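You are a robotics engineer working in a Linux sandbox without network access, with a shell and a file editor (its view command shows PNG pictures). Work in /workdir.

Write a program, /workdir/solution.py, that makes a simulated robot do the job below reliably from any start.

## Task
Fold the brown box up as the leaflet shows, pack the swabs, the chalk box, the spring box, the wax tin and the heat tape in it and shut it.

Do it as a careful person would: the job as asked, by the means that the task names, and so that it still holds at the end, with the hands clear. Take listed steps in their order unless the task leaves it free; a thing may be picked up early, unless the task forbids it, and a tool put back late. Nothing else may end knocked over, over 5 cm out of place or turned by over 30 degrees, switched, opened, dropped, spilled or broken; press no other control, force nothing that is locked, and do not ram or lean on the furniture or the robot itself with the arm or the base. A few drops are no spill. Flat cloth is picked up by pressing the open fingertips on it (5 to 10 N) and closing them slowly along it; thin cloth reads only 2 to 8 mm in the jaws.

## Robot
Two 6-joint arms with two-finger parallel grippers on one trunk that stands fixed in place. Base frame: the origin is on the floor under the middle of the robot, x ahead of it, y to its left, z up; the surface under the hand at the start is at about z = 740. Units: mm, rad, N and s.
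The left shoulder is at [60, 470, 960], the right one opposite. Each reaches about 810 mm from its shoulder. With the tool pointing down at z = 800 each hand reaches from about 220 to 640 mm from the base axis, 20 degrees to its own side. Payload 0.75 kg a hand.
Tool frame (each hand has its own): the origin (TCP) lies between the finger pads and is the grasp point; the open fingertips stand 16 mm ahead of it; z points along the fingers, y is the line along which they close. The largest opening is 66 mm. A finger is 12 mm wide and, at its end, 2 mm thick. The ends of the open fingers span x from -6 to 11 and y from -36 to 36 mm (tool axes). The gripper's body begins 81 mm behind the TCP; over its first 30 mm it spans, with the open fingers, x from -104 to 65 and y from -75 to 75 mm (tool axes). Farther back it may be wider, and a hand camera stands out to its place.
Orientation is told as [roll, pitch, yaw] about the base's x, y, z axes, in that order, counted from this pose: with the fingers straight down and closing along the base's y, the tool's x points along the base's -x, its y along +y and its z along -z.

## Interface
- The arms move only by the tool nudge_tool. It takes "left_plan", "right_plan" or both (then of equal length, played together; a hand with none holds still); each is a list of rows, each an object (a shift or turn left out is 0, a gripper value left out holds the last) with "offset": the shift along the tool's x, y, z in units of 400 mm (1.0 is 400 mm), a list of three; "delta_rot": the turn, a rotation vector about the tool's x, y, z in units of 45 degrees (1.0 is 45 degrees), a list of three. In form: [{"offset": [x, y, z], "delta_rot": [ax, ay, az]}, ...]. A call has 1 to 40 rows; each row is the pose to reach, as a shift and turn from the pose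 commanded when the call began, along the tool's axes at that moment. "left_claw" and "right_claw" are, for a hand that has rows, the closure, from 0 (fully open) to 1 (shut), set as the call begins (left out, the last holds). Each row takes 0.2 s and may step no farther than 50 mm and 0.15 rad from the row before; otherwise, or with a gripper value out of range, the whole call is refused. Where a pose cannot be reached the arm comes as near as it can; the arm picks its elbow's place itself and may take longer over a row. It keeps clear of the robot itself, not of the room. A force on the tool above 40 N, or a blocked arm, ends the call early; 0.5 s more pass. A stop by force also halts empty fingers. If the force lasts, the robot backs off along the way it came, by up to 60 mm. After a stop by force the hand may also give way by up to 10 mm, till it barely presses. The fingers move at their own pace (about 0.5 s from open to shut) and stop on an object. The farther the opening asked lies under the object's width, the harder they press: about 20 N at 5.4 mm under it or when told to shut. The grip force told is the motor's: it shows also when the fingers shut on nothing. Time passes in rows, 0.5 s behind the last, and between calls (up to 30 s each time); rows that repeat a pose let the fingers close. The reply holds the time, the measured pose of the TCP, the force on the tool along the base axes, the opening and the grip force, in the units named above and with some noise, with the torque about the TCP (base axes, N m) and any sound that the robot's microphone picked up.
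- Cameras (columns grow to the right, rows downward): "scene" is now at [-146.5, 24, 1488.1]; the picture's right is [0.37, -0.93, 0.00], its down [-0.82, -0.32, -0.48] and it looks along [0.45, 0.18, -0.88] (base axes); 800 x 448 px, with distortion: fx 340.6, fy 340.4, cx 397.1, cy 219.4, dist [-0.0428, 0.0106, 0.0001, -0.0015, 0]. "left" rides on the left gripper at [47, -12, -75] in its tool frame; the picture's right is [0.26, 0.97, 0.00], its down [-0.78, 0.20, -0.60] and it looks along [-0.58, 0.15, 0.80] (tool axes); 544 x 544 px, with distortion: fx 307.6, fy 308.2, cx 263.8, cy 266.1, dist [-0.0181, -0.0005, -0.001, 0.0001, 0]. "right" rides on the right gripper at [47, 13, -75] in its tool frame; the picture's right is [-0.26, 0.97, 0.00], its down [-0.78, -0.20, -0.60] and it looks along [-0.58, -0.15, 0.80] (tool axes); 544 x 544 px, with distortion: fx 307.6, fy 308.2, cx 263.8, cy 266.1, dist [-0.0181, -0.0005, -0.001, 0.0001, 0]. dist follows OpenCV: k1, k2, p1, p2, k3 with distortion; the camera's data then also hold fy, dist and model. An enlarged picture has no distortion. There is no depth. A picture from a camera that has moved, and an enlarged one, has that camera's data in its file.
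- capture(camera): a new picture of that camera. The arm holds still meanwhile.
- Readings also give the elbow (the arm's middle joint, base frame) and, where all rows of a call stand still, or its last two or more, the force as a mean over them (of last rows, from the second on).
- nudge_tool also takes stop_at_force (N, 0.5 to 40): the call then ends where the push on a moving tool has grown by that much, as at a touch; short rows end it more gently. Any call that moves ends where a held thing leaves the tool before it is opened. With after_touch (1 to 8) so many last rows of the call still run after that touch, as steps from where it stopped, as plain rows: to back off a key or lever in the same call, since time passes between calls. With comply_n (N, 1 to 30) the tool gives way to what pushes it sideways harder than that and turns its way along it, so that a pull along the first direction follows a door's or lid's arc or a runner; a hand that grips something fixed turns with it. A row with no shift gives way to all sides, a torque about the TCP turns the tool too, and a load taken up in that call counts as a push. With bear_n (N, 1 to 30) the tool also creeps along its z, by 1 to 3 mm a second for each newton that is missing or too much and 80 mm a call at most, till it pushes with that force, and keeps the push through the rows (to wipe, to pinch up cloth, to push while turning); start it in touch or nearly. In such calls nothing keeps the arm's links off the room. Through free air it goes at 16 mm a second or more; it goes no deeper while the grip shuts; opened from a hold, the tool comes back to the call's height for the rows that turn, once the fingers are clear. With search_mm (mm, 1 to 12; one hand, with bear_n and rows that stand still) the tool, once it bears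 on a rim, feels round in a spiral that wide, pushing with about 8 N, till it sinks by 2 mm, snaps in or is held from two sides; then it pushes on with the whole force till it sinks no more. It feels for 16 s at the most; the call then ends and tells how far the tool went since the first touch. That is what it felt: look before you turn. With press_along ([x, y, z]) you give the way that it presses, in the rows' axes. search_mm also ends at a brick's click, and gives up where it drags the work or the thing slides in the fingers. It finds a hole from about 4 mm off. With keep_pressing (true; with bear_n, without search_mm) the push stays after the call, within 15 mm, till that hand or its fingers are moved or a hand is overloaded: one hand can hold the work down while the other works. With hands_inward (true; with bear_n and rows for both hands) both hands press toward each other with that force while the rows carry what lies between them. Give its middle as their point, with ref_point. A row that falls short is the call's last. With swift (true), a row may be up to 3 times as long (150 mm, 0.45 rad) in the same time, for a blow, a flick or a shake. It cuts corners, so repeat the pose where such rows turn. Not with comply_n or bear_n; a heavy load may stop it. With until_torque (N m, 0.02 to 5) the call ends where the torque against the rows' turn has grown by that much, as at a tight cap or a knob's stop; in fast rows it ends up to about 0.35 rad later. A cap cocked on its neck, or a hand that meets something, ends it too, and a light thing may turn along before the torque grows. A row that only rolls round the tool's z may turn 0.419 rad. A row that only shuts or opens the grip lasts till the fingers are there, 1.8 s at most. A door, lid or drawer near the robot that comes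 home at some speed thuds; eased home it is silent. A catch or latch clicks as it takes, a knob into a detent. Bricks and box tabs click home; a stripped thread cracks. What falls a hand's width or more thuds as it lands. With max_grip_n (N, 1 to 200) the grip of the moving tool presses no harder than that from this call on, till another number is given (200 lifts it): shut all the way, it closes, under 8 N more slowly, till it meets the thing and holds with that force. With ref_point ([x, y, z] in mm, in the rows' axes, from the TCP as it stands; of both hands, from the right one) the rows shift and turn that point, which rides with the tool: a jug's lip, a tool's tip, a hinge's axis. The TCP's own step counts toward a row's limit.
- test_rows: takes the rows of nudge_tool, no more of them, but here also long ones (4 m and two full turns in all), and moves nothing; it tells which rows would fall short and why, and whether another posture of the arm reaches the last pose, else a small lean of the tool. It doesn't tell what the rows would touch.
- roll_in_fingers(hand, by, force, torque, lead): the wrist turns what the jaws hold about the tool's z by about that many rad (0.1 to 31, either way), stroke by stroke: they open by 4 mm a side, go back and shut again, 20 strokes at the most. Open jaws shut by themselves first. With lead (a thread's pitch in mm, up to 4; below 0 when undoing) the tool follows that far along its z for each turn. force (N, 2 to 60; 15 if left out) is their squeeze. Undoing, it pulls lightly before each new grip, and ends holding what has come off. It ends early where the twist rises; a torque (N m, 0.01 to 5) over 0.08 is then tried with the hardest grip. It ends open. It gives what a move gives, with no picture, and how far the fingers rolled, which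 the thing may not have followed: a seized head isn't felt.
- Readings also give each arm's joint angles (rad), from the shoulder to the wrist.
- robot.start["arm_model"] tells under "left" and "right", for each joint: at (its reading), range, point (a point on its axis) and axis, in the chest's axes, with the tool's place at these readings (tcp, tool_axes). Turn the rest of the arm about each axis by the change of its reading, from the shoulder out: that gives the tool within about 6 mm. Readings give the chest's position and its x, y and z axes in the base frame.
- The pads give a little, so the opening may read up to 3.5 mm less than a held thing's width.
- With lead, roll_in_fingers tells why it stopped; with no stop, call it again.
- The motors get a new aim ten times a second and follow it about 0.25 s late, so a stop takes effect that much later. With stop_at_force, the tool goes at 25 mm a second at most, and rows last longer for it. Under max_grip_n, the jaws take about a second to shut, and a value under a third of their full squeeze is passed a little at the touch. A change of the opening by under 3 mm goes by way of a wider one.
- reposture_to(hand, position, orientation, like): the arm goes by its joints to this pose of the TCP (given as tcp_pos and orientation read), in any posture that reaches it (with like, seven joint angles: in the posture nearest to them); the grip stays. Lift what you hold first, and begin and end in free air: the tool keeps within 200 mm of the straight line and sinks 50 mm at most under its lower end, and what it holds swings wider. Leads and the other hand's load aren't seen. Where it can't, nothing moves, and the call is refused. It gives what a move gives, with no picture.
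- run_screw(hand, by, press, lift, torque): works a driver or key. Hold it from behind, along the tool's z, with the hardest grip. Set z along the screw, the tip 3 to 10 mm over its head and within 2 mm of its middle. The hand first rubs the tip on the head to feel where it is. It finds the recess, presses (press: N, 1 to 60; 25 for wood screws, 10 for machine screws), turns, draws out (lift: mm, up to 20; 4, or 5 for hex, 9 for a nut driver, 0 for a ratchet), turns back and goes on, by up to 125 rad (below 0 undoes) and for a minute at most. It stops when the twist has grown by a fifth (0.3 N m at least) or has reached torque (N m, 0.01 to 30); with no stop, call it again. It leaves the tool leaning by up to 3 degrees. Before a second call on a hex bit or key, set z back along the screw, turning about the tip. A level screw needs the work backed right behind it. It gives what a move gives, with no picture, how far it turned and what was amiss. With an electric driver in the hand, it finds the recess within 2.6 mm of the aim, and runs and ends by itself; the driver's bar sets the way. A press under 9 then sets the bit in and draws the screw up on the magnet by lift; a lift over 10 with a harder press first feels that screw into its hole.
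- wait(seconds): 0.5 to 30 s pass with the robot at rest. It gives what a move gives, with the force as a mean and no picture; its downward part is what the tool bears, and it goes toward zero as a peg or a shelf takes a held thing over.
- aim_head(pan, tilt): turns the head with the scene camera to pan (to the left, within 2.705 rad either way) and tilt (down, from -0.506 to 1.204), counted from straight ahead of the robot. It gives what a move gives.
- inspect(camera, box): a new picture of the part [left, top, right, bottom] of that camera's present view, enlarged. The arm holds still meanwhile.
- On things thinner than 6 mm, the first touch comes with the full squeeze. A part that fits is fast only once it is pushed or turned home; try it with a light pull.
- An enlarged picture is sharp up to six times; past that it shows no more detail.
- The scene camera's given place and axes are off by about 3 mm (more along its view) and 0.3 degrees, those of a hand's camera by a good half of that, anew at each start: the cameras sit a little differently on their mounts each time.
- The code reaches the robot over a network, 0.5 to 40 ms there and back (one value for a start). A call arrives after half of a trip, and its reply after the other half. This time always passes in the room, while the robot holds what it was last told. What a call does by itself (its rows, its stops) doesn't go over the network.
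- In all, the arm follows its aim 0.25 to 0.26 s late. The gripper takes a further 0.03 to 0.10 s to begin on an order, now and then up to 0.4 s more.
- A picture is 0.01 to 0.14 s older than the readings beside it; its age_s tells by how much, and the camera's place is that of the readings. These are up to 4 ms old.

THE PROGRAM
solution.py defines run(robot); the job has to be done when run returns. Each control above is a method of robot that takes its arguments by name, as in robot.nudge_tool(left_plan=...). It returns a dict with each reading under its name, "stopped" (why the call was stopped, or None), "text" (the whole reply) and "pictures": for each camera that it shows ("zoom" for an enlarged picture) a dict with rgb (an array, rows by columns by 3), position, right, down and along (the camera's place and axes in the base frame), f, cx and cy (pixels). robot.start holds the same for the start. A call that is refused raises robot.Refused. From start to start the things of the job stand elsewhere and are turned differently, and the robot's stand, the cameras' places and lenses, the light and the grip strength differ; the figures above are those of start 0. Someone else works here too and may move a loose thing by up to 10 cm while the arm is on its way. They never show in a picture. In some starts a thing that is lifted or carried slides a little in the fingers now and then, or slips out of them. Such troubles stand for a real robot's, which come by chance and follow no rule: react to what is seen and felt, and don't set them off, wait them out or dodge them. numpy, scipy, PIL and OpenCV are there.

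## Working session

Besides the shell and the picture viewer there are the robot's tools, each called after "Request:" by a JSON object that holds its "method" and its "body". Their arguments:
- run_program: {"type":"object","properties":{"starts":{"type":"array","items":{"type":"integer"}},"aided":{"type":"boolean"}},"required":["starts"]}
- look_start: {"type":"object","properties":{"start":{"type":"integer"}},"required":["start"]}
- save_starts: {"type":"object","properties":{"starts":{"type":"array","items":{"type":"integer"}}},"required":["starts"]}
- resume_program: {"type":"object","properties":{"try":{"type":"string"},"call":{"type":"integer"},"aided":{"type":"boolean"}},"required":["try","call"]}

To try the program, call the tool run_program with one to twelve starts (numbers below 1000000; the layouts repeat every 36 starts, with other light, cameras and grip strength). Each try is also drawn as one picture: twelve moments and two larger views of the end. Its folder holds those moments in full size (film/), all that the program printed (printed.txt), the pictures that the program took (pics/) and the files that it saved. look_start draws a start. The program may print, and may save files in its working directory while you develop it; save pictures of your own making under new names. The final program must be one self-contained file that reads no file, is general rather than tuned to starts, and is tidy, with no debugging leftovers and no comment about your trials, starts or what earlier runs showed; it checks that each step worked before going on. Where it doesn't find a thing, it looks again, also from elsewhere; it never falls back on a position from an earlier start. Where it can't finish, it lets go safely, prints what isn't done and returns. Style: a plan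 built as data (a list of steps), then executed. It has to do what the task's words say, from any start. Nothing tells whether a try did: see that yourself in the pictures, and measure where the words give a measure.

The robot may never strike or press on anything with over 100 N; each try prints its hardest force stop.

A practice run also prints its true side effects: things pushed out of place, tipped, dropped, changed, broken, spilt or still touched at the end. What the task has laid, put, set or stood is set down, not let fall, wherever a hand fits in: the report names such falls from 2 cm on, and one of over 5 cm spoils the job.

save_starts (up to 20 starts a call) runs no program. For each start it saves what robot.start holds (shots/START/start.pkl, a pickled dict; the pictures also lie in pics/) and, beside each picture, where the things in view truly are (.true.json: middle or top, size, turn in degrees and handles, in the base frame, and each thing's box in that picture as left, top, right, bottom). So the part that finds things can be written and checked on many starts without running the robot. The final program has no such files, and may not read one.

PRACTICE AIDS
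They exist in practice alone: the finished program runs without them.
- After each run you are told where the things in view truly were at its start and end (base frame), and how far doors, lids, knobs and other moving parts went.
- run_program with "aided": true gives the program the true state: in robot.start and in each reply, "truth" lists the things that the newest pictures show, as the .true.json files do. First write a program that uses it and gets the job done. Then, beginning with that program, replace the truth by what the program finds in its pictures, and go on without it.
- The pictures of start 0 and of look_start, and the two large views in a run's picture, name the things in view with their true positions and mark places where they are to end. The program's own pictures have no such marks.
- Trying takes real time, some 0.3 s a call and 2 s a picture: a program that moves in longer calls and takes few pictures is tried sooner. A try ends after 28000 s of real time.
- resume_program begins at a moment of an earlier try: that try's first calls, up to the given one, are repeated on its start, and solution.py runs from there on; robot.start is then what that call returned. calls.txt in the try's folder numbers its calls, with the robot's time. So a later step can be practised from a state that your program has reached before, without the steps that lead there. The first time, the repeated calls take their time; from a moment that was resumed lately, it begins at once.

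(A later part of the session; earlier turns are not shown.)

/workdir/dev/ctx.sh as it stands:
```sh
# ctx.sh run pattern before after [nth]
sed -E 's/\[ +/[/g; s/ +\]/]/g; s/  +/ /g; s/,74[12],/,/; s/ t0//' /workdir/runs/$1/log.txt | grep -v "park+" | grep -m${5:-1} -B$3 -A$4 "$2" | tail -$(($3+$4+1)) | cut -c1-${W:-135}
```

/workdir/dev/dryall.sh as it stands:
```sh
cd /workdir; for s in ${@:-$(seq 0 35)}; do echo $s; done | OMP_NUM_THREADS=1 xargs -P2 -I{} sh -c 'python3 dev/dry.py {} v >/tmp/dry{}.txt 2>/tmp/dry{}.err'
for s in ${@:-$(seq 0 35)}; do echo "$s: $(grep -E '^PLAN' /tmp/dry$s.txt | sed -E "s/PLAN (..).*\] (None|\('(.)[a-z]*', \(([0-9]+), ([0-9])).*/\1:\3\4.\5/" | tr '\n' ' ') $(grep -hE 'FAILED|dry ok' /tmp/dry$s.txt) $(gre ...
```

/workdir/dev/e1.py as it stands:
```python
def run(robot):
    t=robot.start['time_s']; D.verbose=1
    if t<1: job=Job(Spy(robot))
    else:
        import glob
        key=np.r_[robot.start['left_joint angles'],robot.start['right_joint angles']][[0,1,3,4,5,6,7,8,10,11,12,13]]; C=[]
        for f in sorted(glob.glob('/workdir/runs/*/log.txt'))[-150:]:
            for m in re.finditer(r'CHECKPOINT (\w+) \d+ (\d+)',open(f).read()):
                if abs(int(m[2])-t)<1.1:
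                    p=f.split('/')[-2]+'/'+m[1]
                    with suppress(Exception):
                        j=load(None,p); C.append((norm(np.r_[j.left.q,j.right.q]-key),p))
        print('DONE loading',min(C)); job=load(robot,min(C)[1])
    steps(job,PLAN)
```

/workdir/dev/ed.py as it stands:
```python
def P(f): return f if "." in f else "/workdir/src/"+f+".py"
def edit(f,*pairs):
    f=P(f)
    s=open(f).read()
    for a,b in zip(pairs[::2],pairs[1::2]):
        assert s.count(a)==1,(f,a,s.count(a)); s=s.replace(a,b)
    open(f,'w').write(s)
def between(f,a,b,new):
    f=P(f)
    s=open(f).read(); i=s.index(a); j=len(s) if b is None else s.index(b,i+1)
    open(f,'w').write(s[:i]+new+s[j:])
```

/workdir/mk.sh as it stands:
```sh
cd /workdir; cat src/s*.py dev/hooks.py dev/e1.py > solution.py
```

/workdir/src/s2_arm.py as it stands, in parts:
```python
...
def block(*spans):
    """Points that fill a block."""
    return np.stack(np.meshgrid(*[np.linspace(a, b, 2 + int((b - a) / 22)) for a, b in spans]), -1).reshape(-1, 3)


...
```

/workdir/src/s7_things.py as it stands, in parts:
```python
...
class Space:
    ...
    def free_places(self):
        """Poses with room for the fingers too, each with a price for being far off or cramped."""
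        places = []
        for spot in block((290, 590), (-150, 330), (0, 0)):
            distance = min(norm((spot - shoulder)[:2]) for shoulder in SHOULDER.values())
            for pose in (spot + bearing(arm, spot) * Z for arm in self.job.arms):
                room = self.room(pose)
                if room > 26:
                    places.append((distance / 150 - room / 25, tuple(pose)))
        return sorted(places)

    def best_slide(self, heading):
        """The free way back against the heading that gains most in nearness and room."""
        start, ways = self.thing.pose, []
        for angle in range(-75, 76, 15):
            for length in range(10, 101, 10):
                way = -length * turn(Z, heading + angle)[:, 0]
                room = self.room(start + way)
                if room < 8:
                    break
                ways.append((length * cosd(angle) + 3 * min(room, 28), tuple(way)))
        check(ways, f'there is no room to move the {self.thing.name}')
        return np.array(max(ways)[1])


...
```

```bash
cd /workdir; sh dev/dryall.sh 22 24 25 26 27 28 | grep -v "^DRY" | cut -c1-150
```

```text
22: wa:l0.0 sw:l0.1 sp:. sp:l12.0 sw:l12.0 ch:l22.0 sp:l22.0 wa:l30.0 he:l30.0  dry ok 1002 s 0 views 
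24: sw:l0.1 sp:r37.0 sw:l12.0 ch:l22.1 sp:l22.0 wa:l30.0 he:l0.0  dry ok 963 s 0 views 
25: sw:l0.1 ch:l12.0 sw:l12.0 ch:l22.0 sp:. sp:. sp:. sp:. sp:l22.0 wa:l30.0 he:l0.0  dry ok 997 s 0 views 
26: he:l0.0 wa:l22.0 sw:l12.0 sp:. sp:r37.0 sw:l12.0 ch:l22.0 sp:. sp:. sp:l12.0 wa:l30.0 he:l0.0  dry ok 1044 s 0 views 
27: sp:l0.0 wa:l0.0 he:l22.0 ch:. ch:. ch:. ch:. ch:. sw:l30.1 ch:r22.0 sp:l22.0 wa:l30.0 he:l0.0  dry ok 1109 s 0 views DRY plate ['shift+2', 'draw_n
28: wa:l0.0 ch:. sp:. ch:l12.0 sp:l0.0 sw:l12.0 ch:l22.0 sp:l22.0 wa:l30.0 he:l0.0  dry ok 1022 s 0 views 
```

Request:
{"method": "run_program", "body": {"starts": [22,24,25,26,27,28], "aided": true}}

```text
start 22: the program ran to its end; ended at 933 s after 522 calls; force stops 0; side effects: none; picture: runs/086_start22/film.png
truly, at the start (base frame, mm): brown box middle [547.0, -291.0, 741.0], turned -177.0 degrees; swabs middle [359.0, -3.0, 750.0], turned -63.0 degrees; brown box inside top [547.0, -293.0, 743.0], turned -177.0 degrees; chalk box middle [537.0, 205.0, 749.0], turned -123.0 degrees; spring box middle [558.0, -19.0, 750.0], turned -86.0 degrees; wax tin middle [419.0, 100.0, 750.0], turned 165.0 degrees; heat tape middle [644.0, 157.0, 749.0], turned 32.0 degrees; brown box right front ear middle [409.0, -177.0, 741.0], turned to -0.0 degrees (shut 90.0, open 0.0); brown box right side middle [416.0, -299.0, 741.0], turned to 0.0 degrees (shut 90.0, open 0.0); brown box front wall middle [539.0, -171.0, 741.0], turned to -0.0 degrees (shut 90.0, open 0.0); brown box right back ear middle [424.0, -419.0, 741.0], turned to 0.0 degrees (shut 90.0, open 0.0); brown box wall top middle [538.0, -144.0, 741.0], turned to -0.0 degrees (shut 90.0, open 0.0); brown box inner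 wall middle [536.0, -117.0, 741.0], turned to 0.0 degrees (shut 90.0, open 0.0); brown box back wall middle [554.0, -412.0, 741.0], turned to -0.0 degrees (shut 90.0, open 0.0); brown box left front ear middle [669.0, -161.0, 741.0], turned to -0.0 degrees (shut 90.0, open 0.0); brown box left side middle [677.0, -284.0, 741.0], turned to 0.0 degrees (shut 90.0, open 0.0)
truly, at the end (base frame, mm): brown box middle [381.0, -20.0, 741.0], turned -178.0 degrees; brown box inside top [381.0, -22.0, 743.0], turned -178.0 degrees; cross bar middle [452.0, 555.0, 749.0], turned 1.0 degrees; baby sleeve middle [471.0, 623.0, 746.0], turned -91.0 degrees; spacer block middle [625.0, 558.0, 751.0], turned -3.0 degrees
truly, parts that move: brown box right front ear turns from 90 (shut) to 0 (open) degrees: -0 at the start, -36.3 to 155.1 on the way, 89.6 at the end; brown box right side turns from 90 (shut) to 0 (open) degrees: 0 at the start, 0 to 150.5 on the way, 89.8 at the end; brown box front wall turns from 90 (shut) to 0 (open) degrees: -0 at the start, -1.1 to 90.6 on the way, 89.4 at the end; brown box right back ear turns from 90 (shut) to 0 (open) degrees: 0 at the start, -36.8 to 154.6 on the way, 89.9 at the end; brown box wall top turns from 90 (shut) to 0 (open) degrees: -0 at the start, -0.2 to 98 on the way, 94.7 at the end; brown box inner wall turns from 90 (shut) to 0 (open) degrees: 0 at the start, 0 to 109.6 on the way, 84.5 at the end; brown box back wall turns from 90 (shut) to 0 (open) degrees: -0 at the start, -1.2 to 28.1 on the way, 27.8 at the end; brown box left front ear turns from 90 (shut) to 0 (open) degrees: -0 at the start, -35.4 to 150.8 on the way, 89.6 at the end
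DONE B381,-20,741,2 t0

start 24: the program ran to its end; ended at 1016 s after 562 calls; force stops 0; side effects: none; picture: runs/086_start24/film.png
truly, at the start (base frame, mm): brown box middle [379.0, -212.0, 741.0], turned 173.0 degrees; swabs middle [332.0, 125.0, 750.0], turned 45.0 degrees; brown box inside top [379.0, -214.0, 743.0], turned 173.0 degrees; chalk box middle [360.0, 277.0, 749.0], turned -14.0 degrees; spring box middle [521.0, 24.0, 750.0], turned -161.0 degrees; wax tin middle [534.0, 218.0, 750.0], turned 163.0 degrees; heat tape middle [452.0, 275.0, 749.0], turned 16.0 degrees; brown box front wall middle [395.0, -92.0, 741.0], turned to -0.0 degrees (shut 90.0, open 0.0); brown box wall top middle [398.0, -65.0, 741.0], turned to -0.0 degrees (shut 90.0, open 0.0); brown box right front ear middle [265.0, -74.0, 741.0], turned to -0.0 degrees (shut 90.0, open 0.0); brown box inner wall middle [402.0, -38.0, 741.0], turned to 0.0 degrees (shut 90.0, open 0.0); brown box right side middle [249.0, -195.0, 741.0], turned to 0.0 degrees (shut 90.0, open 0.0); brown box left front ear middle [524.0, -107.0, 741.0], turned to -0.0 degrees (shut 90.0, open 0.0); brown box left side middle [509.0, -229.0, 741.0], turned to 0.0 degrees (shut 90.0, open 0.0); brown box back wall middle [363.0, -332.0, 741.0], turned to -0.0 degrees (shut 90.0, open 0.0); brown box right back ear middle [234.0, -314.0, 741.0], turned to 0.0 degrees (shut 90.0, open 0.0)
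truly, at the end (base frame, mm): brown box middle [377.0, -37.0, 741.0], turned -180.0 degrees; brown box inside top [377.0, -39.0, 743.0], turned -180.0 degrees; cross bar middle [352.0, 655.0, 749.0], turned 1.0 degrees; spacer block middle [525.0, 658.0, 751.0], turned -3.0 degrees; baby sleeve middle [371.0, 723.0, 746.0], turned -91.0 degrees; brown box back wall middle [377.0, -133.0, 766.0], turned to 90.5 degrees (shut 90.0, open 0.0)
truly, parts that move: brown box front wall turns from 90 (shut) to 0 (open) degrees: -0 at the start, -3.1 to 90.6 on the way, 89.4 at the end; brown box wall top turns from 90 (shut) to 0 (open) degrees: -0 at the start, -0.2 to 97.9 on the way, 94.1 at the end; brown box right front ear turns from 90 (shut) to 0 (open) degrees: -0 at the start, -49.6 to 154.2 on the way, 89.6 at the end; brown box inner wall turns from 90 (shut) to 0 (open) degrees: 0 at the start, 0 to 109 on the way, 85.1 at the end; brown box right side turns from 90 (shut) to 0 (open) degrees: 0 at the start, 0 to 154.2 on the way, 89.7 at the end; brown box left front ear turns from 90 (shut) to 0 (open) degrees: -0 at the start, -35.6 to 150.4 on the way, 89.6 at the end; brown box left side turns from 90 (shut) to 0 (open) degrees: 0 at the start, 0 to 150.6 on the way, 89.7 at the end; brown box back wall turns from 90 (shut) to 0 (open) degrees: -0 at the start, -0.9 to 90.5 on the way, 90.5 at the end
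Could not fold in the far wing: the far wing springs back too far.
DONE B377,-37,741,0 t0 BW=90

start 25: the program ran to its end; ended at 928 s after 519 calls; force stops 0; side effects: none; picture: runs/086_start25/film.png
truly, at the start (base frame, mm): brown box middle [408.0, -288.0, 741.0], turned -178.0 degrees; swabs middle [425.0, 77.0, 750.0], turned 2.0 degrees; brown box inside top [408.0, -290.0, 743.0], turned -178.0 degrees; chalk box middle [390.0, -14.0, 749.0], turned -116.0 degrees; spring box middle [571.0, -22.0, 750.0], turned -47.0 degrees; wax tin middle [551.0, 147.0, 750.0], turned 54.0 degrees; heat tape middle [380.0, 161.0, 749.0], turned 28.0 degrees; brown box front wall middle [404.0, -167.0, 741.0], turned to -0.0 degrees (shut 90.0, open 0.0); brown box right side middle [277.0, -292.0, 741.0], turned to 0.0 degrees (shut 90.0, open 0.0); brown box right front ear middle [274.0, -169.0, 741.0], turned to -0.0 degrees (shut 90.0, open 0.0); brown box wall top middle [403.0, -140.0, 741.0], turned to -0.0 degrees (shut 90.0, open 0.0); brown box inner wall middle [403.0, -113.0, 741.0], turned to 0.0 degrees (shut 90.0, open 0.0); brown box back wall middle [412.0, -409.0, 741.0], turned to -0.0 degrees (shut 90.0, open 0.0); brown box right back ear middle [281.0, -412.0, 741.0], turned to 0.0 degrees (shut 90.0, open 0.0); brown box left side middle [539.0, -284.0, 741.0], turned to 0.0 degrees (shut 90.0, open 0.0); brown box left front ear middle [535.0, -161.0, 741.0], turned to -0.0 degrees (shut 90.0, open 0.0)
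truly, at the end (base frame, mm): brown box middle [377.0, -22.0, 741.0], turned -177.0 degrees; brown box inside top [377.0, -23.0, 743.0], turned -177.0 degrees; cross bar middle [352.0, 555.0, 749.0], turned 1.0 degrees; baby sleeve middle [371.0, 623.0, 746.0], turned -91.0 degrees; spacer block middle [525.0, 558.0, 751.0], turned -3.0 degrees
truly, parts that move: brown box front wall turns from 90 (shut) to 0 (open) degrees: -0 at the start, -3.1 to 90.6 on the way, 89.4 at the end; brown box right side turns from 90 (shut) to 0 (open) degrees: 0 at the start, 0 to 153.7 on the way, 89.9 at the end; brown box right front ear turns from 90 (shut) to 0 (open) degrees: -0 at the start, -49.6 to 153.7 on the way, 89.6 at the end; brown box wall top turns from 90 (shut) to 0 (open) degrees: -0 at the start, -0.2 to 97.9 on the way, 88.6 at the end; brown box inner wall turns from 90 (shut) to 0 (open) degrees: 0 at the start, 0 to 110 on the way, 90.5 at the end; brown box back wall turns from 90 (shut) to 0 (open) degrees: -0 at the start, -1 to 27.4 on the way, 26.2 at the end; brown box right back ear turns from 90 (shut) to 0 (open) degrees: 0 at the start, -50 to 154.1 on the way, 89.9 at the end; brown box left side turns from 90 (shut) to 0 (open) degrees: 0 at the start, 0 to 150.4 on the way, 89.4 at the end
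Could not pack the wax tin: the left hand cannot reach [606.  78. 752.].
DONE B377,-22,741,3 t0

start 26: the program ran to its end; ended at 956 s after 539 calls; force stops 0; side effects: none; picture: runs/086_start26/film.png
truly, at the start (base frame, mm): brown box middle [386.0, -295.0, 741.0], turned 159.0 degrees; swabs middle [331.0, -16.0, 750.0], turned 130.0 degrees; brown box inside top [385.0, -297.0, 743.0], turned 159.0 degrees; chalk box middle [436.0, 195.0, 749.0], turned 131.0 degrees; spring box middle [595.0, -88.0, 750.0], turned -97.0 degrees; wax tin middle [503.0, 32.0, 750.0], turned 161.0 degrees; heat tape middle [421.0, 33.0, 749.0], turned 169.0 degrees; brown box right side middle [264.0, -248.0, 741.0], turned to 0.0 degrees (shut 90.0, open 0.0); brown box front wall middle [430.0, -183.0, 741.0], turned to -0.0 degrees (shut 90.0, open 0.0); brown box right front ear middle [309.0, -134.0, 741.0], turned to -0.0 degrees (shut 90.0, open 0.0); brown box wall top middle [440.0, -157.0, 741.0], turned to -0.0 degrees (shut 90.0, open 0.0); brown box inner wall middle [449.0, -132.0, 741.0], turned to 0.0 degrees (shut 90.0, open 0.0); brown box back wall middle [342.0, -408.0, 741.0], turned to -0.0 degrees (shut 90.0, open 0.0); brown box right back ear middle [221.0, -360.0, 741.0], turned to 0.0 degrees (shut 90.0, open 0.0); brown box left side middle [508.0, -343.0, 741.0], turned to 0.0 degrees (shut 90.0, open 0.0); brown box left front ear middle [552.0, -228.0, 741.0], turned to -0.0 degrees (shut 90.0, open 0.0)
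truly, at the end (base frame, mm): brown box middle [383.0, -35.0, 741.0], turned -178.0 degrees; brown box inside top [383.0, -37.0, 743.0], turned -178.0 degrees; cross bar middle [352.0, 505.0, 749.0], turned 1.0 degrees; baby sleeve middle [371.0, 573.0, 746.0], turned -91.0 degrees; spacer block middle [525.0, 508.0, 751.0], turned -3.0 degrees; brown box back wall middle [385.0, -132.0, 766.0], turned to 90.5 degrees (shut 90.0, open 0.0)
truly, parts that move: brown box right side turns from 90 (shut) to 0 (open) degrees: 0 at the start, 0 to 150.4 on the way, 89.4 at the end; brown box front wall turns from 90 (shut) to 0 (open) degrees: -0 at the start, -3.3 to 90.7 on the way, 89.4 at the end; brown box right front ear turns from 90 (shut) to 0 (open) degrees: -0 at the start, -35.6 to 155 on the way, 89.6 at the end; brown box wall top turns from 90 (shut) to 0 (open) degrees: -0 at the start, -0.2 to 97.9 on the way, 89.4 at the end; brown box inner wall turns from 90 (shut) to 0 (open) degrees: 0 at the start, 0 to 109.1 on the way, 89.8 at the end; brown box back wall turns from 90 (shut) to 0 (open) degrees: -0 at the start, -0.6 to 90.5 on the way, 90.5 at the end; brown box right back ear turns from 90 (shut) to 0 (open) degrees: 0 at the start, -36.1 to 154.4 on the way, 89.9 at the end; brown box left side turns from 90 (shut) to 0 (open) degrees: 0 at the start, 0 to 150.8 on the way, 89.4 at the end
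DONE B383,-35,741,2 t0 BW=90

start 27: the program ran to its end; ended at 289 s after 183 calls; force stops 0; side effects: none; picture: runs/086_start27/film.png
truly, at the start (base frame, mm): brown box middle [380.0, -340.0, 741.0], turned 172.0 degrees; swabs middle [564.0, 81.0, 750.0], turned 94.0 degrees; brown box inside top [380.0, -341.0, 743.0], turned 172.0 degrees; chalk box middle [489.0, -85.0, 749.0], turned -87.0 degrees; spring box middle [326.0, 101.0, 750.0], turned 171.0 degrees; wax tin middle [336.0, 14.0, 750.0], turned -29.0 degrees; heat tape middle [475.0, 4.0, 749.0], turned 161.0 degrees; brown box front wall middle [397.0, -220.0, 741.0], turned to -0.0 degrees (shut 90.0, open 0.0); brown box wall top middle [401.0, -193.0, 741.0], turned to -0.0 degrees (shut 90.0, open 0.0); brown box inner wall middle [405.0, -167.0, 741.0], turned to 0.0 degrees (shut 90.0, open 0.0); brown box right front ear middle [269.0, -200.0, 741.0], turned to -0.0 degrees (shut 90.0, open 0.0); brown box right side middle [251.0, -321.0, 741.0], turned to 0.0 degrees (shut 90.0, open 0.0); brown box left front ear middle [527.0, -237.0, 741.0], turned to -0.0 degrees (shut 90.0, open 0.0); brown box left side middle [509.0, -359.0, 741.0], turned to 0.0 degrees (shut 90.0, open 0.0); brown box back wall middle [363.0, -459.0, 741.0], turned to -0.0 degrees (shut 90.0, open 0.0); brown box right back ear middle [234.0, -440.0, 741.0], turned to 0.0 degrees (shut 90.0, open 0.0)
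truly, at the end (base frame, mm): brown box middle [380.0, -340.0, 741.0], turned 172.0 degrees; swabs middle [564.0, 81.0, 750.0], turned 94.0 degrees; brown box inside top [380.0, -341.0, 743.0], turned 172.0 degrees; chalk box middle [275.0, 123.0, 749.0], turned -82.0 degrees; spring box middle [307.0, 203.0, 750.0], turned 134.0 degrees; wax tin middle [413.0, 204.0, 750.0], turned 42.0 degrees; heat tape middle [523.0, 204.0, 749.0], turned 176.0 degrees; brown box back wall middle [363.0, -459.0, 741.0], turned to -0.0 degrees (shut 90.0, open 0.0); cross bar middle [352.0, 505.0, 749.0], turned 1.0 degrees; baby sleeve middle [371.0, 573.0, 746.0], turned -91.0 degrees; brown box left back ear middle [492.0, -478.0, 741.0], turned to 0.0 degrees (shut 90.0, open 0.0); brown box lid middle [346.0, -574.0, 741.0], turned to 0.0 degrees (shut 90.0, open 0.0); spacer block middle [525.0, 508.0, 751.0], turned -3.0 degrees; brown box left lid wing middle [465.0, -594.0, 741.0], turned to 0.0 degrees (shut 90.0, open 0.0); brown box right back ear middle [234.0, -440.0, 741.0], turned to 0.0 degrees (shut 90.0, open 0.0); brown box left side middle [509.0, -359.0, 741.0], turned to 0.0 degrees (shut 90.0, open 0.0)
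truly, parts that move: brown box front wall turns from 90 (shut) to 0 (open) degrees: -0 at the start, -0 to -0 on the way, -0 at the end; brown box wall top turns from 90 (shut) to 0 (open) degrees: -0 at the start, -0 to -0 on the way, -0 at the end; brown box inner wall turns from 90 (shut) to 0 (open) degrees: 0 at the start, 0 to 0 on the way, 0 at the end; brown box right front ear turns from 90 (shut) to 0 (open) degrees: -0 at the start, -0 to -0 on the way, -0 at the end; brown box right side turns from 90 (shut) to 0 (open) degrees: 0 at the start, 0 to 0 on the way, 0 at the end; brown box left front ear turns from 90 (shut) to 0 (open) degrees: -0 at the start, -0 to -0 on the way, -0 at the end; brown box left side turns from 90 (shut) to 0 (open) degrees: 0 at the start, 0 to 0 on the way, 0 at the end; brown box back wall turns from 90 (shut) to 0 (open) degrees: -0 at the start, -0 to -0 on the way, -0 at the end
Could not make room for folding: a move ended early: out of reach.
Could not make room for folding: a move ended early: out of reach.
Could not make room for folding: a move ended early: out of reach.
Could not make room for folding: a move ended early: out of reach.
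FAILED 1 make room for folding B380,-340,741,-8 t0

start 28: the program ran to its end; ended at 972 s after 544 calls; force stops 0; side effects: none; picture: runs/086_start28/film.png
truly, at the start (base frame, mm): brown box middle [521.0, -277.0, 741.0], turned 172.0 degrees; swabs middle [541.0, 111.0, 750.0], turned 136.0 degrees; brown box inside top [520.0, -278.0, 743.0], turned 172.0 degrees; chalk box middle [564.0, -5.0, 749.0], turned -171.0 degrees; spring box middle [408.0, -57.0, 750.0], turned -120.0 degrees; wax tin middle [434.0, 57.0, 750.0], turned -162.0 degrees; heat tape middle [349.0, 163.0, 749.0], turned 79.0 degrees; brown box right side middle [391.0, -259.0, 741.0], turned to 0.0 degrees (shut 90.0, open 0.0); brown box right back ear middle [375.0, -378.0, 741.0], turned to 0.0 degrees (shut 90.0, open 0.0); brown box right front ear middle [408.0, -137.0, 741.0], turned to -0.0 degrees (shut 90.0, open 0.0); brown box back wall middle [504.0, -396.0, 741.0], turned to -0.0 degrees (shut 90.0, open 0.0); brown box front wall middle [537.0, -157.0, 741.0], turned to -0.0 degrees (shut 90.0, open 0.0); brown box right lid wing middle [368.0, -497.0, 741.0], turned to 0.0 degrees (shut 90.0, open 0.0); brown box wall top middle [541.0, -130.0, 741.0], turned to -0.0 degrees (shut 90.0, open 0.0); brown box lid middle [488.0, -511.0, 741.0], turned to 0.0 degrees (shut 90.0, open 0.0); brown box inner wall middle [545.0, -103.0, 741.0], turned to 0.0 degrees (shut 90.0, open 0.0)
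truly, at the end (base frame, mm): brown box middle [380.0, -27.0, 741.0], turned 180.0 degrees; brown box inside top [380.0, -29.0, 743.0], turned 180.0 degrees; cross bar middle [402.0, 555.0, 749.0], turned 1.0 degrees; baby sleeve middle [421.0, 623.0, 746.0], turned -91.0 degrees; spacer block middle [575.0, 558.0, 751.0], turned -3.0 degrees
truly, parts that move: brown box right side turns from 90 (shut) to 0 (open) degrees: 0 at the start, 0 to 152.1 on the way, 89.7 at the end; brown box right back ear turns from 90 (shut) to 0 (open) degrees: 0 at the start, -44.6 to 154.3 on the way, 89.9 at the end; brown box right front ear turns from 90 (shut) to 0 (open) degrees: -0 at the start, -44.1 to 155.7 on the way, 89.6 at the end; brown box back wall turns from 90 (shut) to 0 (open) degrees: -0 at the start, -0.9 to 29.7 on the way, 29.2 at the end; brown box front wall turns from 90 (shut) to 0 (open) degrees: -0 at the start, -1.7 to 90.6 on the way, 89.4 at the end; brown box right lid wing turns from 90 (shut) to 0 (open) degrees: 0 at the start, 0 to 107 on the way, 87.8 at the end; brown box wall top turns from 90 (shut) to 0 (open) degrees: -0 at the start, -0.2 to 98 on the way, 91.8 at the end; brown box lid turns from 90 (shut) to 0 (open) degrees: 0 at the start, -7.4 to 92.2 on the way, 92.2 at the end
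DONE B380,-27,741,0 t0
```

```bash
cd /workdir; sh dev/ctx.sh 086_start27 "would meet" 14 3 | cut -c1-190 | grep -v "park+\|draw_back"; grep -E "find chalk|would meet|set_down\+7" runs/086_start27/log.txt | cut -c1-150; echo; sh dev/ctx.sh 086_start24 "springs back" 9 1 | cut -c1-170; grep "track.*fw=[0-9]*/[0-9]* " runs/086_start24/log.txt | tail -6 | cut -c1-140; echo;  sh dev/ctx.sh 086_start25 "cannot reach" 5 1 | cut -c1-170; grep "find wax" runs/086_start25/log.txt | cut -c1-140
```

```text
105 find chalk box scene [361.2 78. -87.7] 8.09 ([359.0, 81.0, 749.0], -87.0, 0)
106 find swabs scene [566.7 75.9 -86.8] 11.27 ([564.0, 81.0, 750.0], 94.0, 0)
106 find chalk box scene [361.2 78. -87.1] 7.28 ([359.0, 81.0, 749.0], -87.0, 0)
106 find spring box scene [310.5 201.1 -46.3] 5.48 ([307.0, 203.0, 750.0], 134.0, 0)
106 find wax tin scene [414.3 199.3 -37.1] 0.33 ([413.0, 204.0, 750.0], 42.0, 0)
106 find heat tape scene [527. 199.5 -30.2] 0.83 ([523.0, 204.0, 749.0], 176.0, 0)
107 175 draw_nearer+8 l e [-0.3 0.1 -0.2] z74.4 w 65.5 F [3 0 5] B380,-340,-8 
108 find chalk box left [362.7 81.1 -87.8] 4.80 ([359.0, 81.0, 749.0], -87.0, 0)
109 176 draw_nearer+11 l e [-0.5 -0.6 -1.2] z73.4 w 14.0 F [3 -1 4] B380,-340,-8 
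110 179 draw_nearer+12 l e [-0.3 1.1 -1.7] z23.3 w 14.0 F [-5 6 6] B380,-340,-8 
111 180 draw_nearer+12 l e [1. -0.2 1.4] z26.4 w 14.0 F [0 1 -7] B380,-340,-8 
112 181 draw_nearer+12 l e [1.9 -1. 1.9] z26.9 w 14.0 F [1 0 -8] B380,-340,-8 
113 182 draw_nearer+12 l e [1.9 -0.5 1.1] z21.1 w 14.0 F [-4 8 15] B380,-340,-8 
114 183 draw_nearer+12 l e [0.6 -1.6 0.1] z21.1 w 14.0 F [-8 10 15] B380,-340,-8 
!! 115 None ["left hand out of reach, approached as far as the arm can: row 13 (row 13: the arm would meet the robot's body; short by 6
115 186 draw_nearer+13 l e [0. 0. 0.] z21.6 w 14.0 F [8 -7 -3] B380,-340,-8 
Could not make room for folding: a move ended early: out of reach.
47 find chalk box scene [489.8 -89.1 -86.8] 10.43 ([489.0, -85.0, 749.0], -87.0, 0)
59 90 set_down+7 l e [-2.6  3.4 -2.4] z7.1 w 49.5 F [-2  2  8] B380,-340,741,-8 t0 
71 111 set_down+7 l e [-0.5  3.8 -2.5] z7.0 w 58.9 F [-4  4  6] B380,-340,741,-8 t0 
82 128 set_down+7 l e [ 0.2 -0.4 -1. ] z9.4 w 60.8 F [-4  2  4] B380,-340,741,-8 t0 
85 find chalk box left [487.6 -88.1 -88.4] 5.25 ([489.0, -85.0, 749.0], -87.0, 0)
93 find chalk box scene [424.6  -4.7 -86.9] 7.17 ([423.0, -1.0, 749.0], -86.0, 0)
94 find chalk box scene [424.7  -4.5 -86.8] 7.76 ([423.0, -1.0, 749.0], -86.0, 0)
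96 find chalk box left [423.2  -3.  -88. ] 5.22 ([423.0, -1.0, 749.0], -86.0, 0)
105 find chalk box scene [361.2  78.  -87.7] 8.09 ([359.0, 81.0, 749.0], -87.0, 0)
106 find chalk box scene [361.2  78.  -87.1] 7.28 ([359.0, 81.0, 749.0], -87.0, 0)
108 find chalk box left [362.7  81.1 -87.8] 4.80 ([359.0, 81.0, 749.0], -87.0, 0)
!! 115 None ["left hand out of reach, approached as far as the arm can: row 13 (row 13: the arm would meet the robot's body; short by 6.0 mm and 0.0 r
127 find chalk box scene [279.5 113.4 -86. ] 9.10 ([277.0, 115.0, 749.0], -86.0, 0)
129 find chalk box left [282.1 115.8 -87. ] 4.24 ([277.0, 115.0, 749.0], -86.0, 0)
!! 134 None ["left hand out of reach, approached as far as the arm can: row 3 (row 3: the arm would meet the robot's body; short by 7.0 mm and 0.0 rad
146 find chalk box scene [277.8 120.9 -84.7] 7.09 ([275.0, 122.0, 749.0], -84.0, 0)
148 find chalk box left [280.2 123.  -84.6] 4.18 ([275.0, 122.0, 749.0], -84.0, 0)
!! 153 None ["left hand out of reach, approached as far as the arm can: row 3 (row 3: the arm would meet the robot's body; short by 5.0 mm and 0.0 rad
165 find chalk box scene [277.8 121.  -84.3] 6.77 ([275.0, 123.0, 749.0], -83.0, 0)
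167 find chalk box left [280.6 123.6 -84.7] 4.31 ([275.0, 123.0, 749.0], -83.0, 0)
!! 173 None ["left hand out of reach, approached as far as the arm can: row 3 (row 3: the arm would meet the robot's body; short by 5.0 mm and 0.0 rad

372 664 fold_in+16 r e [1.7 0.1 3.1] z115.9 w 40.1 F [14 0 -4] o21 B376,-44,0 
373 665 fold_in+16 r e [-1.7 0.2 -0.8] z111.9 w 40.1 F [1 -1 2] o20 B376,-44,0 
374 666 fold_in+16 r e [-1.7 0.2 -1.8] z110.9 w 40.1 F [-14 0 3] o22 B376,-44,0 
375 667 fold_in+17 r e [-1.6 -0.2 -2.2] z110.5 w 1.9 F [-14 -1 3] o21 B377,-44,0 fW=17
376 673 fold_in+19 r e [1.8 -8.6 -4.5] z109.1 w 3.6 F [2 -1 3] o23 B375,-46,744,-1 t1 lid=-9 flap=-13 fW=144
378 683 fold_in+22 r e [-2.1 -4.7 -3.6] z125.5 w 1.9 F [-10 -2 0] o20 B375,-46,0 lid=-5 flap=-1 fW=90
379 685 fold_in+24 r e [-2.1 -4.7 -3.6] z125.5 w 30.0 F [1 1 0] o19 B375,-46,0 fW=85
380 687 fold_in+25 r e [-1.3 0.3 -2.1] z218.2 w 30.0 F [2 1 -6] o20 B376,-46,0 
382 687 track [379.5 -40.8 -0.2] bw=35/nan l=-4/nan f=-8/-1 fw=86/85 [338 10] [153 12] | B376,-46,0 
Could not fold in the far wing: the far wing springs back too far.
383 689 draw_back+5 r e [0. -0.1 -1.5] z219.8 w 30.0 F [9 0 -3] o21 B376,-46,0 
304 547 track [ 410.9 -210.2    0.3] fw=48/48 wt=-2/1 [368  14] [121   7] | B407,-215,741,0 t0 
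318 569 track [383.9 -38.7   2.2] fw=42/43 wt=1/1 iw=2/1 [363  10] [24  3] | B381,-42,741,2 t0 
382 687 track [379.5 -40.8  -0.2] bw=35/nan l=-4/nan f=-8/-1 fw=86/85 [338  10] [153  12] | B376,-46,741,0 t0 
391 704 track [379.7 -42.9  -0.1] bw=33/34 l=-2/-3 f=0/-1 fw=85/85 [416  15] | B376,-46,741,0 t0 
415 747 track [381.6 -37.6   0.2] bw=34/nan l=-4/nan f=-7/-0 fw=90/89 [338  10] [146  11] | B378,-42,741,0 t0 

CHECKPOINT c23 461 812 B380,-35,3 nS=90 fS=89 FW=89 BW=26 WT=87 IW=92 nF=90 nB=90 fB=89
462 815 take+8 l e [-0. -0.4 -0.7] z76.4 w 65.8 F [-1 0 4] B380,-35,3 
463 find wax tin left [601.7 77.5 0.] 0.18 ([606.0, 82.0, 750.0], 51.0, 0)
464 817 take+8 l e [-0.5 -0.6 1.] z78.2 w 65.8 F [-12 12 2] B380,-35,3 
465 find wax tin left [606.4 77.5 0.] 0.20 ([606.0, 82.0, 750.0], 51.0, 0)
Could not pack the wax tin: the left hand cannot reach [606. 78. 752.].
466 818 draw_back+5 l e [1.8 -0.9 5.8] z80.9 w 65.8 F [12 -12 -6] B380,-35,3 
47 find wax tin scene [553. 143.   0.] 0.27 ([551.0, 147.0, 750.0], 54.0, 0)
73 find wax tin scene [553. 143.   0.] 0.27 ([551.0, 147.0, 750.0], 54.0, 0)
463 find wax tin left [601.7  77.5   0. ] 0.18 ([606.0, 82.0, 750.0], 51.0, 0)
465 find wax tin left [606.4  77.5   0. ] 0.20 ([606.0, 82.0, 750.0], 51.0, 0)
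474 find wax tin left [606.9  78.    0. ] 0.21 ([606.0, 82.0, 750.0], 51.0, 0)
485 find wax tin left [423.5 -88.9 -72.4] 0.34 ([420.0, -85.0, 753.0], -6.0, 0)
```

View /workdir/runs/086_start22/film.png

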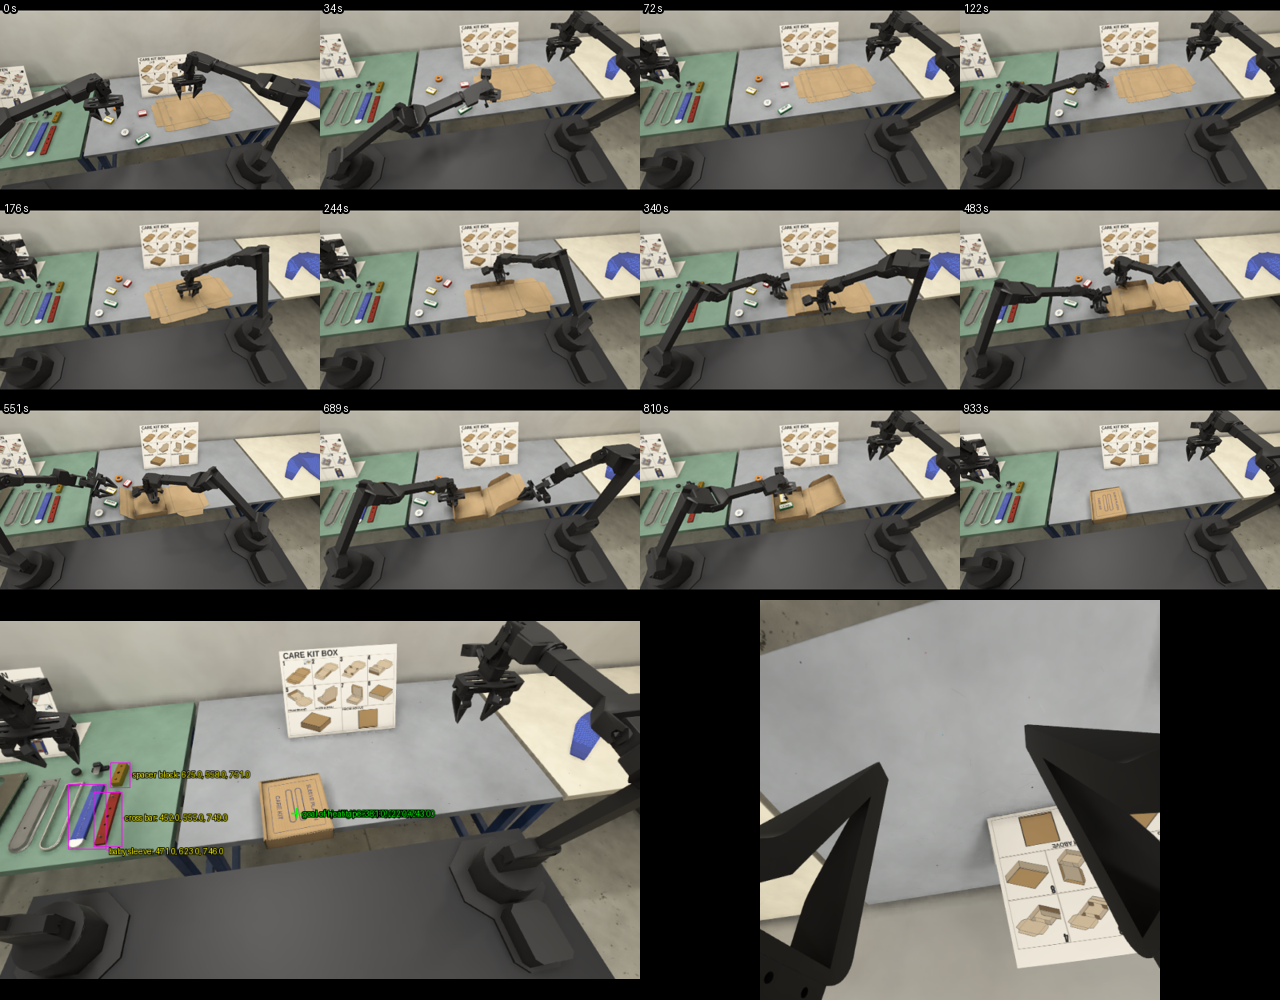

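```bash
cd /workdir/dev; cat > t2x.py <<'E'
from ed import *
edit('s7_things',
"""        for spot in block((290, 590), (-150, 330), (0, 0)):
""","""        for spot in np.array(list(product(range(285, 600, 13), range(-150, 340, 13), [0]))):
""",
"""                if room > 26:
                    places.append((distance / 150 - room / 25, tuple(pose)))""",
"""                if room > 20:
                    places.append(((distance - 270) / 150 + max(0, 29 - room) / 5, tuple(pose)))""",
"                if room < 8:\n","                if room < 8 or start[0] + way[0] < 335:\n")
E
python t2x.py; cd ..; sh mk.sh; time sh dev/dryall.sh 27 29 30 31 32 33 34 35 3 6 | grep -v "^DRY leaf" | cut -c1-150; grep PLAN /tmp/dry27.txt
```

```text
27: sp:l0.0 wa:l0.0 he:l22.0 ch:r37.0 sw:l30.1 ch:l22.0 sp:l12.0 wa:l30.0 he:l0.0  dry ok 1003 s 0 views 
29: sw:l0.0 wa:l0.0 he:l30.0 sp:r37.0 sw:l12.0 ch:l22.1 sp:. sp:. sp:. sp:. sp:l22.0 wa:l30.0 he:l0.0  dry ok 1048 s 0 views 
30: wa:l0.0 sw:l12.0 ch:l22.0 sp:l22.0 wa:l30.0 he:l0.0  dry ok 929 s 0 views 
31: ch:l0.0 wa:l0.0 he:l22.0 sp:l12.0 sw:l12.0 ch:l22.0 sp:l22.0 wa:l30.0 he:l0.0  dry ok 990 s 0 views 
32: wa:l0.0 ch:l0.1 sw:l37.0 sw:l12.0 ch:l22.1 sp:l22.0 wa:l30.0 he:l12.0  dry ok 984 s 0 views 
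33: sw:l0.0 sp:l30.0 wa:l0.0 sw:l12.0 ch:l22.0 sp:l22.0 wa:l30.0 he:l0.0  dry ok 969 s 0 views 
34: he:l0.0 ch:l30.1 wa:l0.0 sp:r37.0 sw:l12.0 ch:l22.1 sp:. sp:. sp:l12.0 wa:l30.0 he:l0.0  dry ok 1035 s 0 views 
35: sw:l12.0 ch:l22.0 sp:l22.0 wa:l30.0 he:l0.0  dry ok 903 s 0 views 
3: wa:l0.0 sw:l12.0 ch:l22.1 sp:l22.0 wa:l30.0 he:l30.0  dry ok 933 s 0 views 
6: he:l0.0 ch:l30.1 wa:l0.0 sw:l12.0 ch:l22.1 sp:l22.0 wa:l30.0 he:l0.0  dry ok 980 s 0 views 
PLAN spring box [326. 101. 171.] ('left', (0, 0), array([285., 214., -49.]))
PLAN wax tin [336.  14. -29.] ('left', (0, 0), array([376., 227., -38.]))
PLAN heat tape [475.   4. 161.] ('left', (22, 0), array([337., 149., -49.]))
PLAN chalk box [489. -85. -87.] ('right', (37, 0), array([415., 136.,  60.]))
PLAN swabs [564.  81.  94.] ('left', (30, 180), array([376., -16., -82.]))
PLAN chalk box [415.  136.   59.6] ('left', (22, 0), array([437.,  -7.,   0.]))
PLAN spring box [285.  214.  -48.7] ('left', (12, 0), array([333., -87., -90.]))
PLAN wax tin [376.  227.  -37.6] ('left', (30, 0), array([417., -86., -75.]))
PLAN heat tape [337.  149.  -49.2] ('left', (0, 0), array([321., -13.,   0.]))
real	1m19.087s
user	2m29.604s
sys	0m2.992s
```

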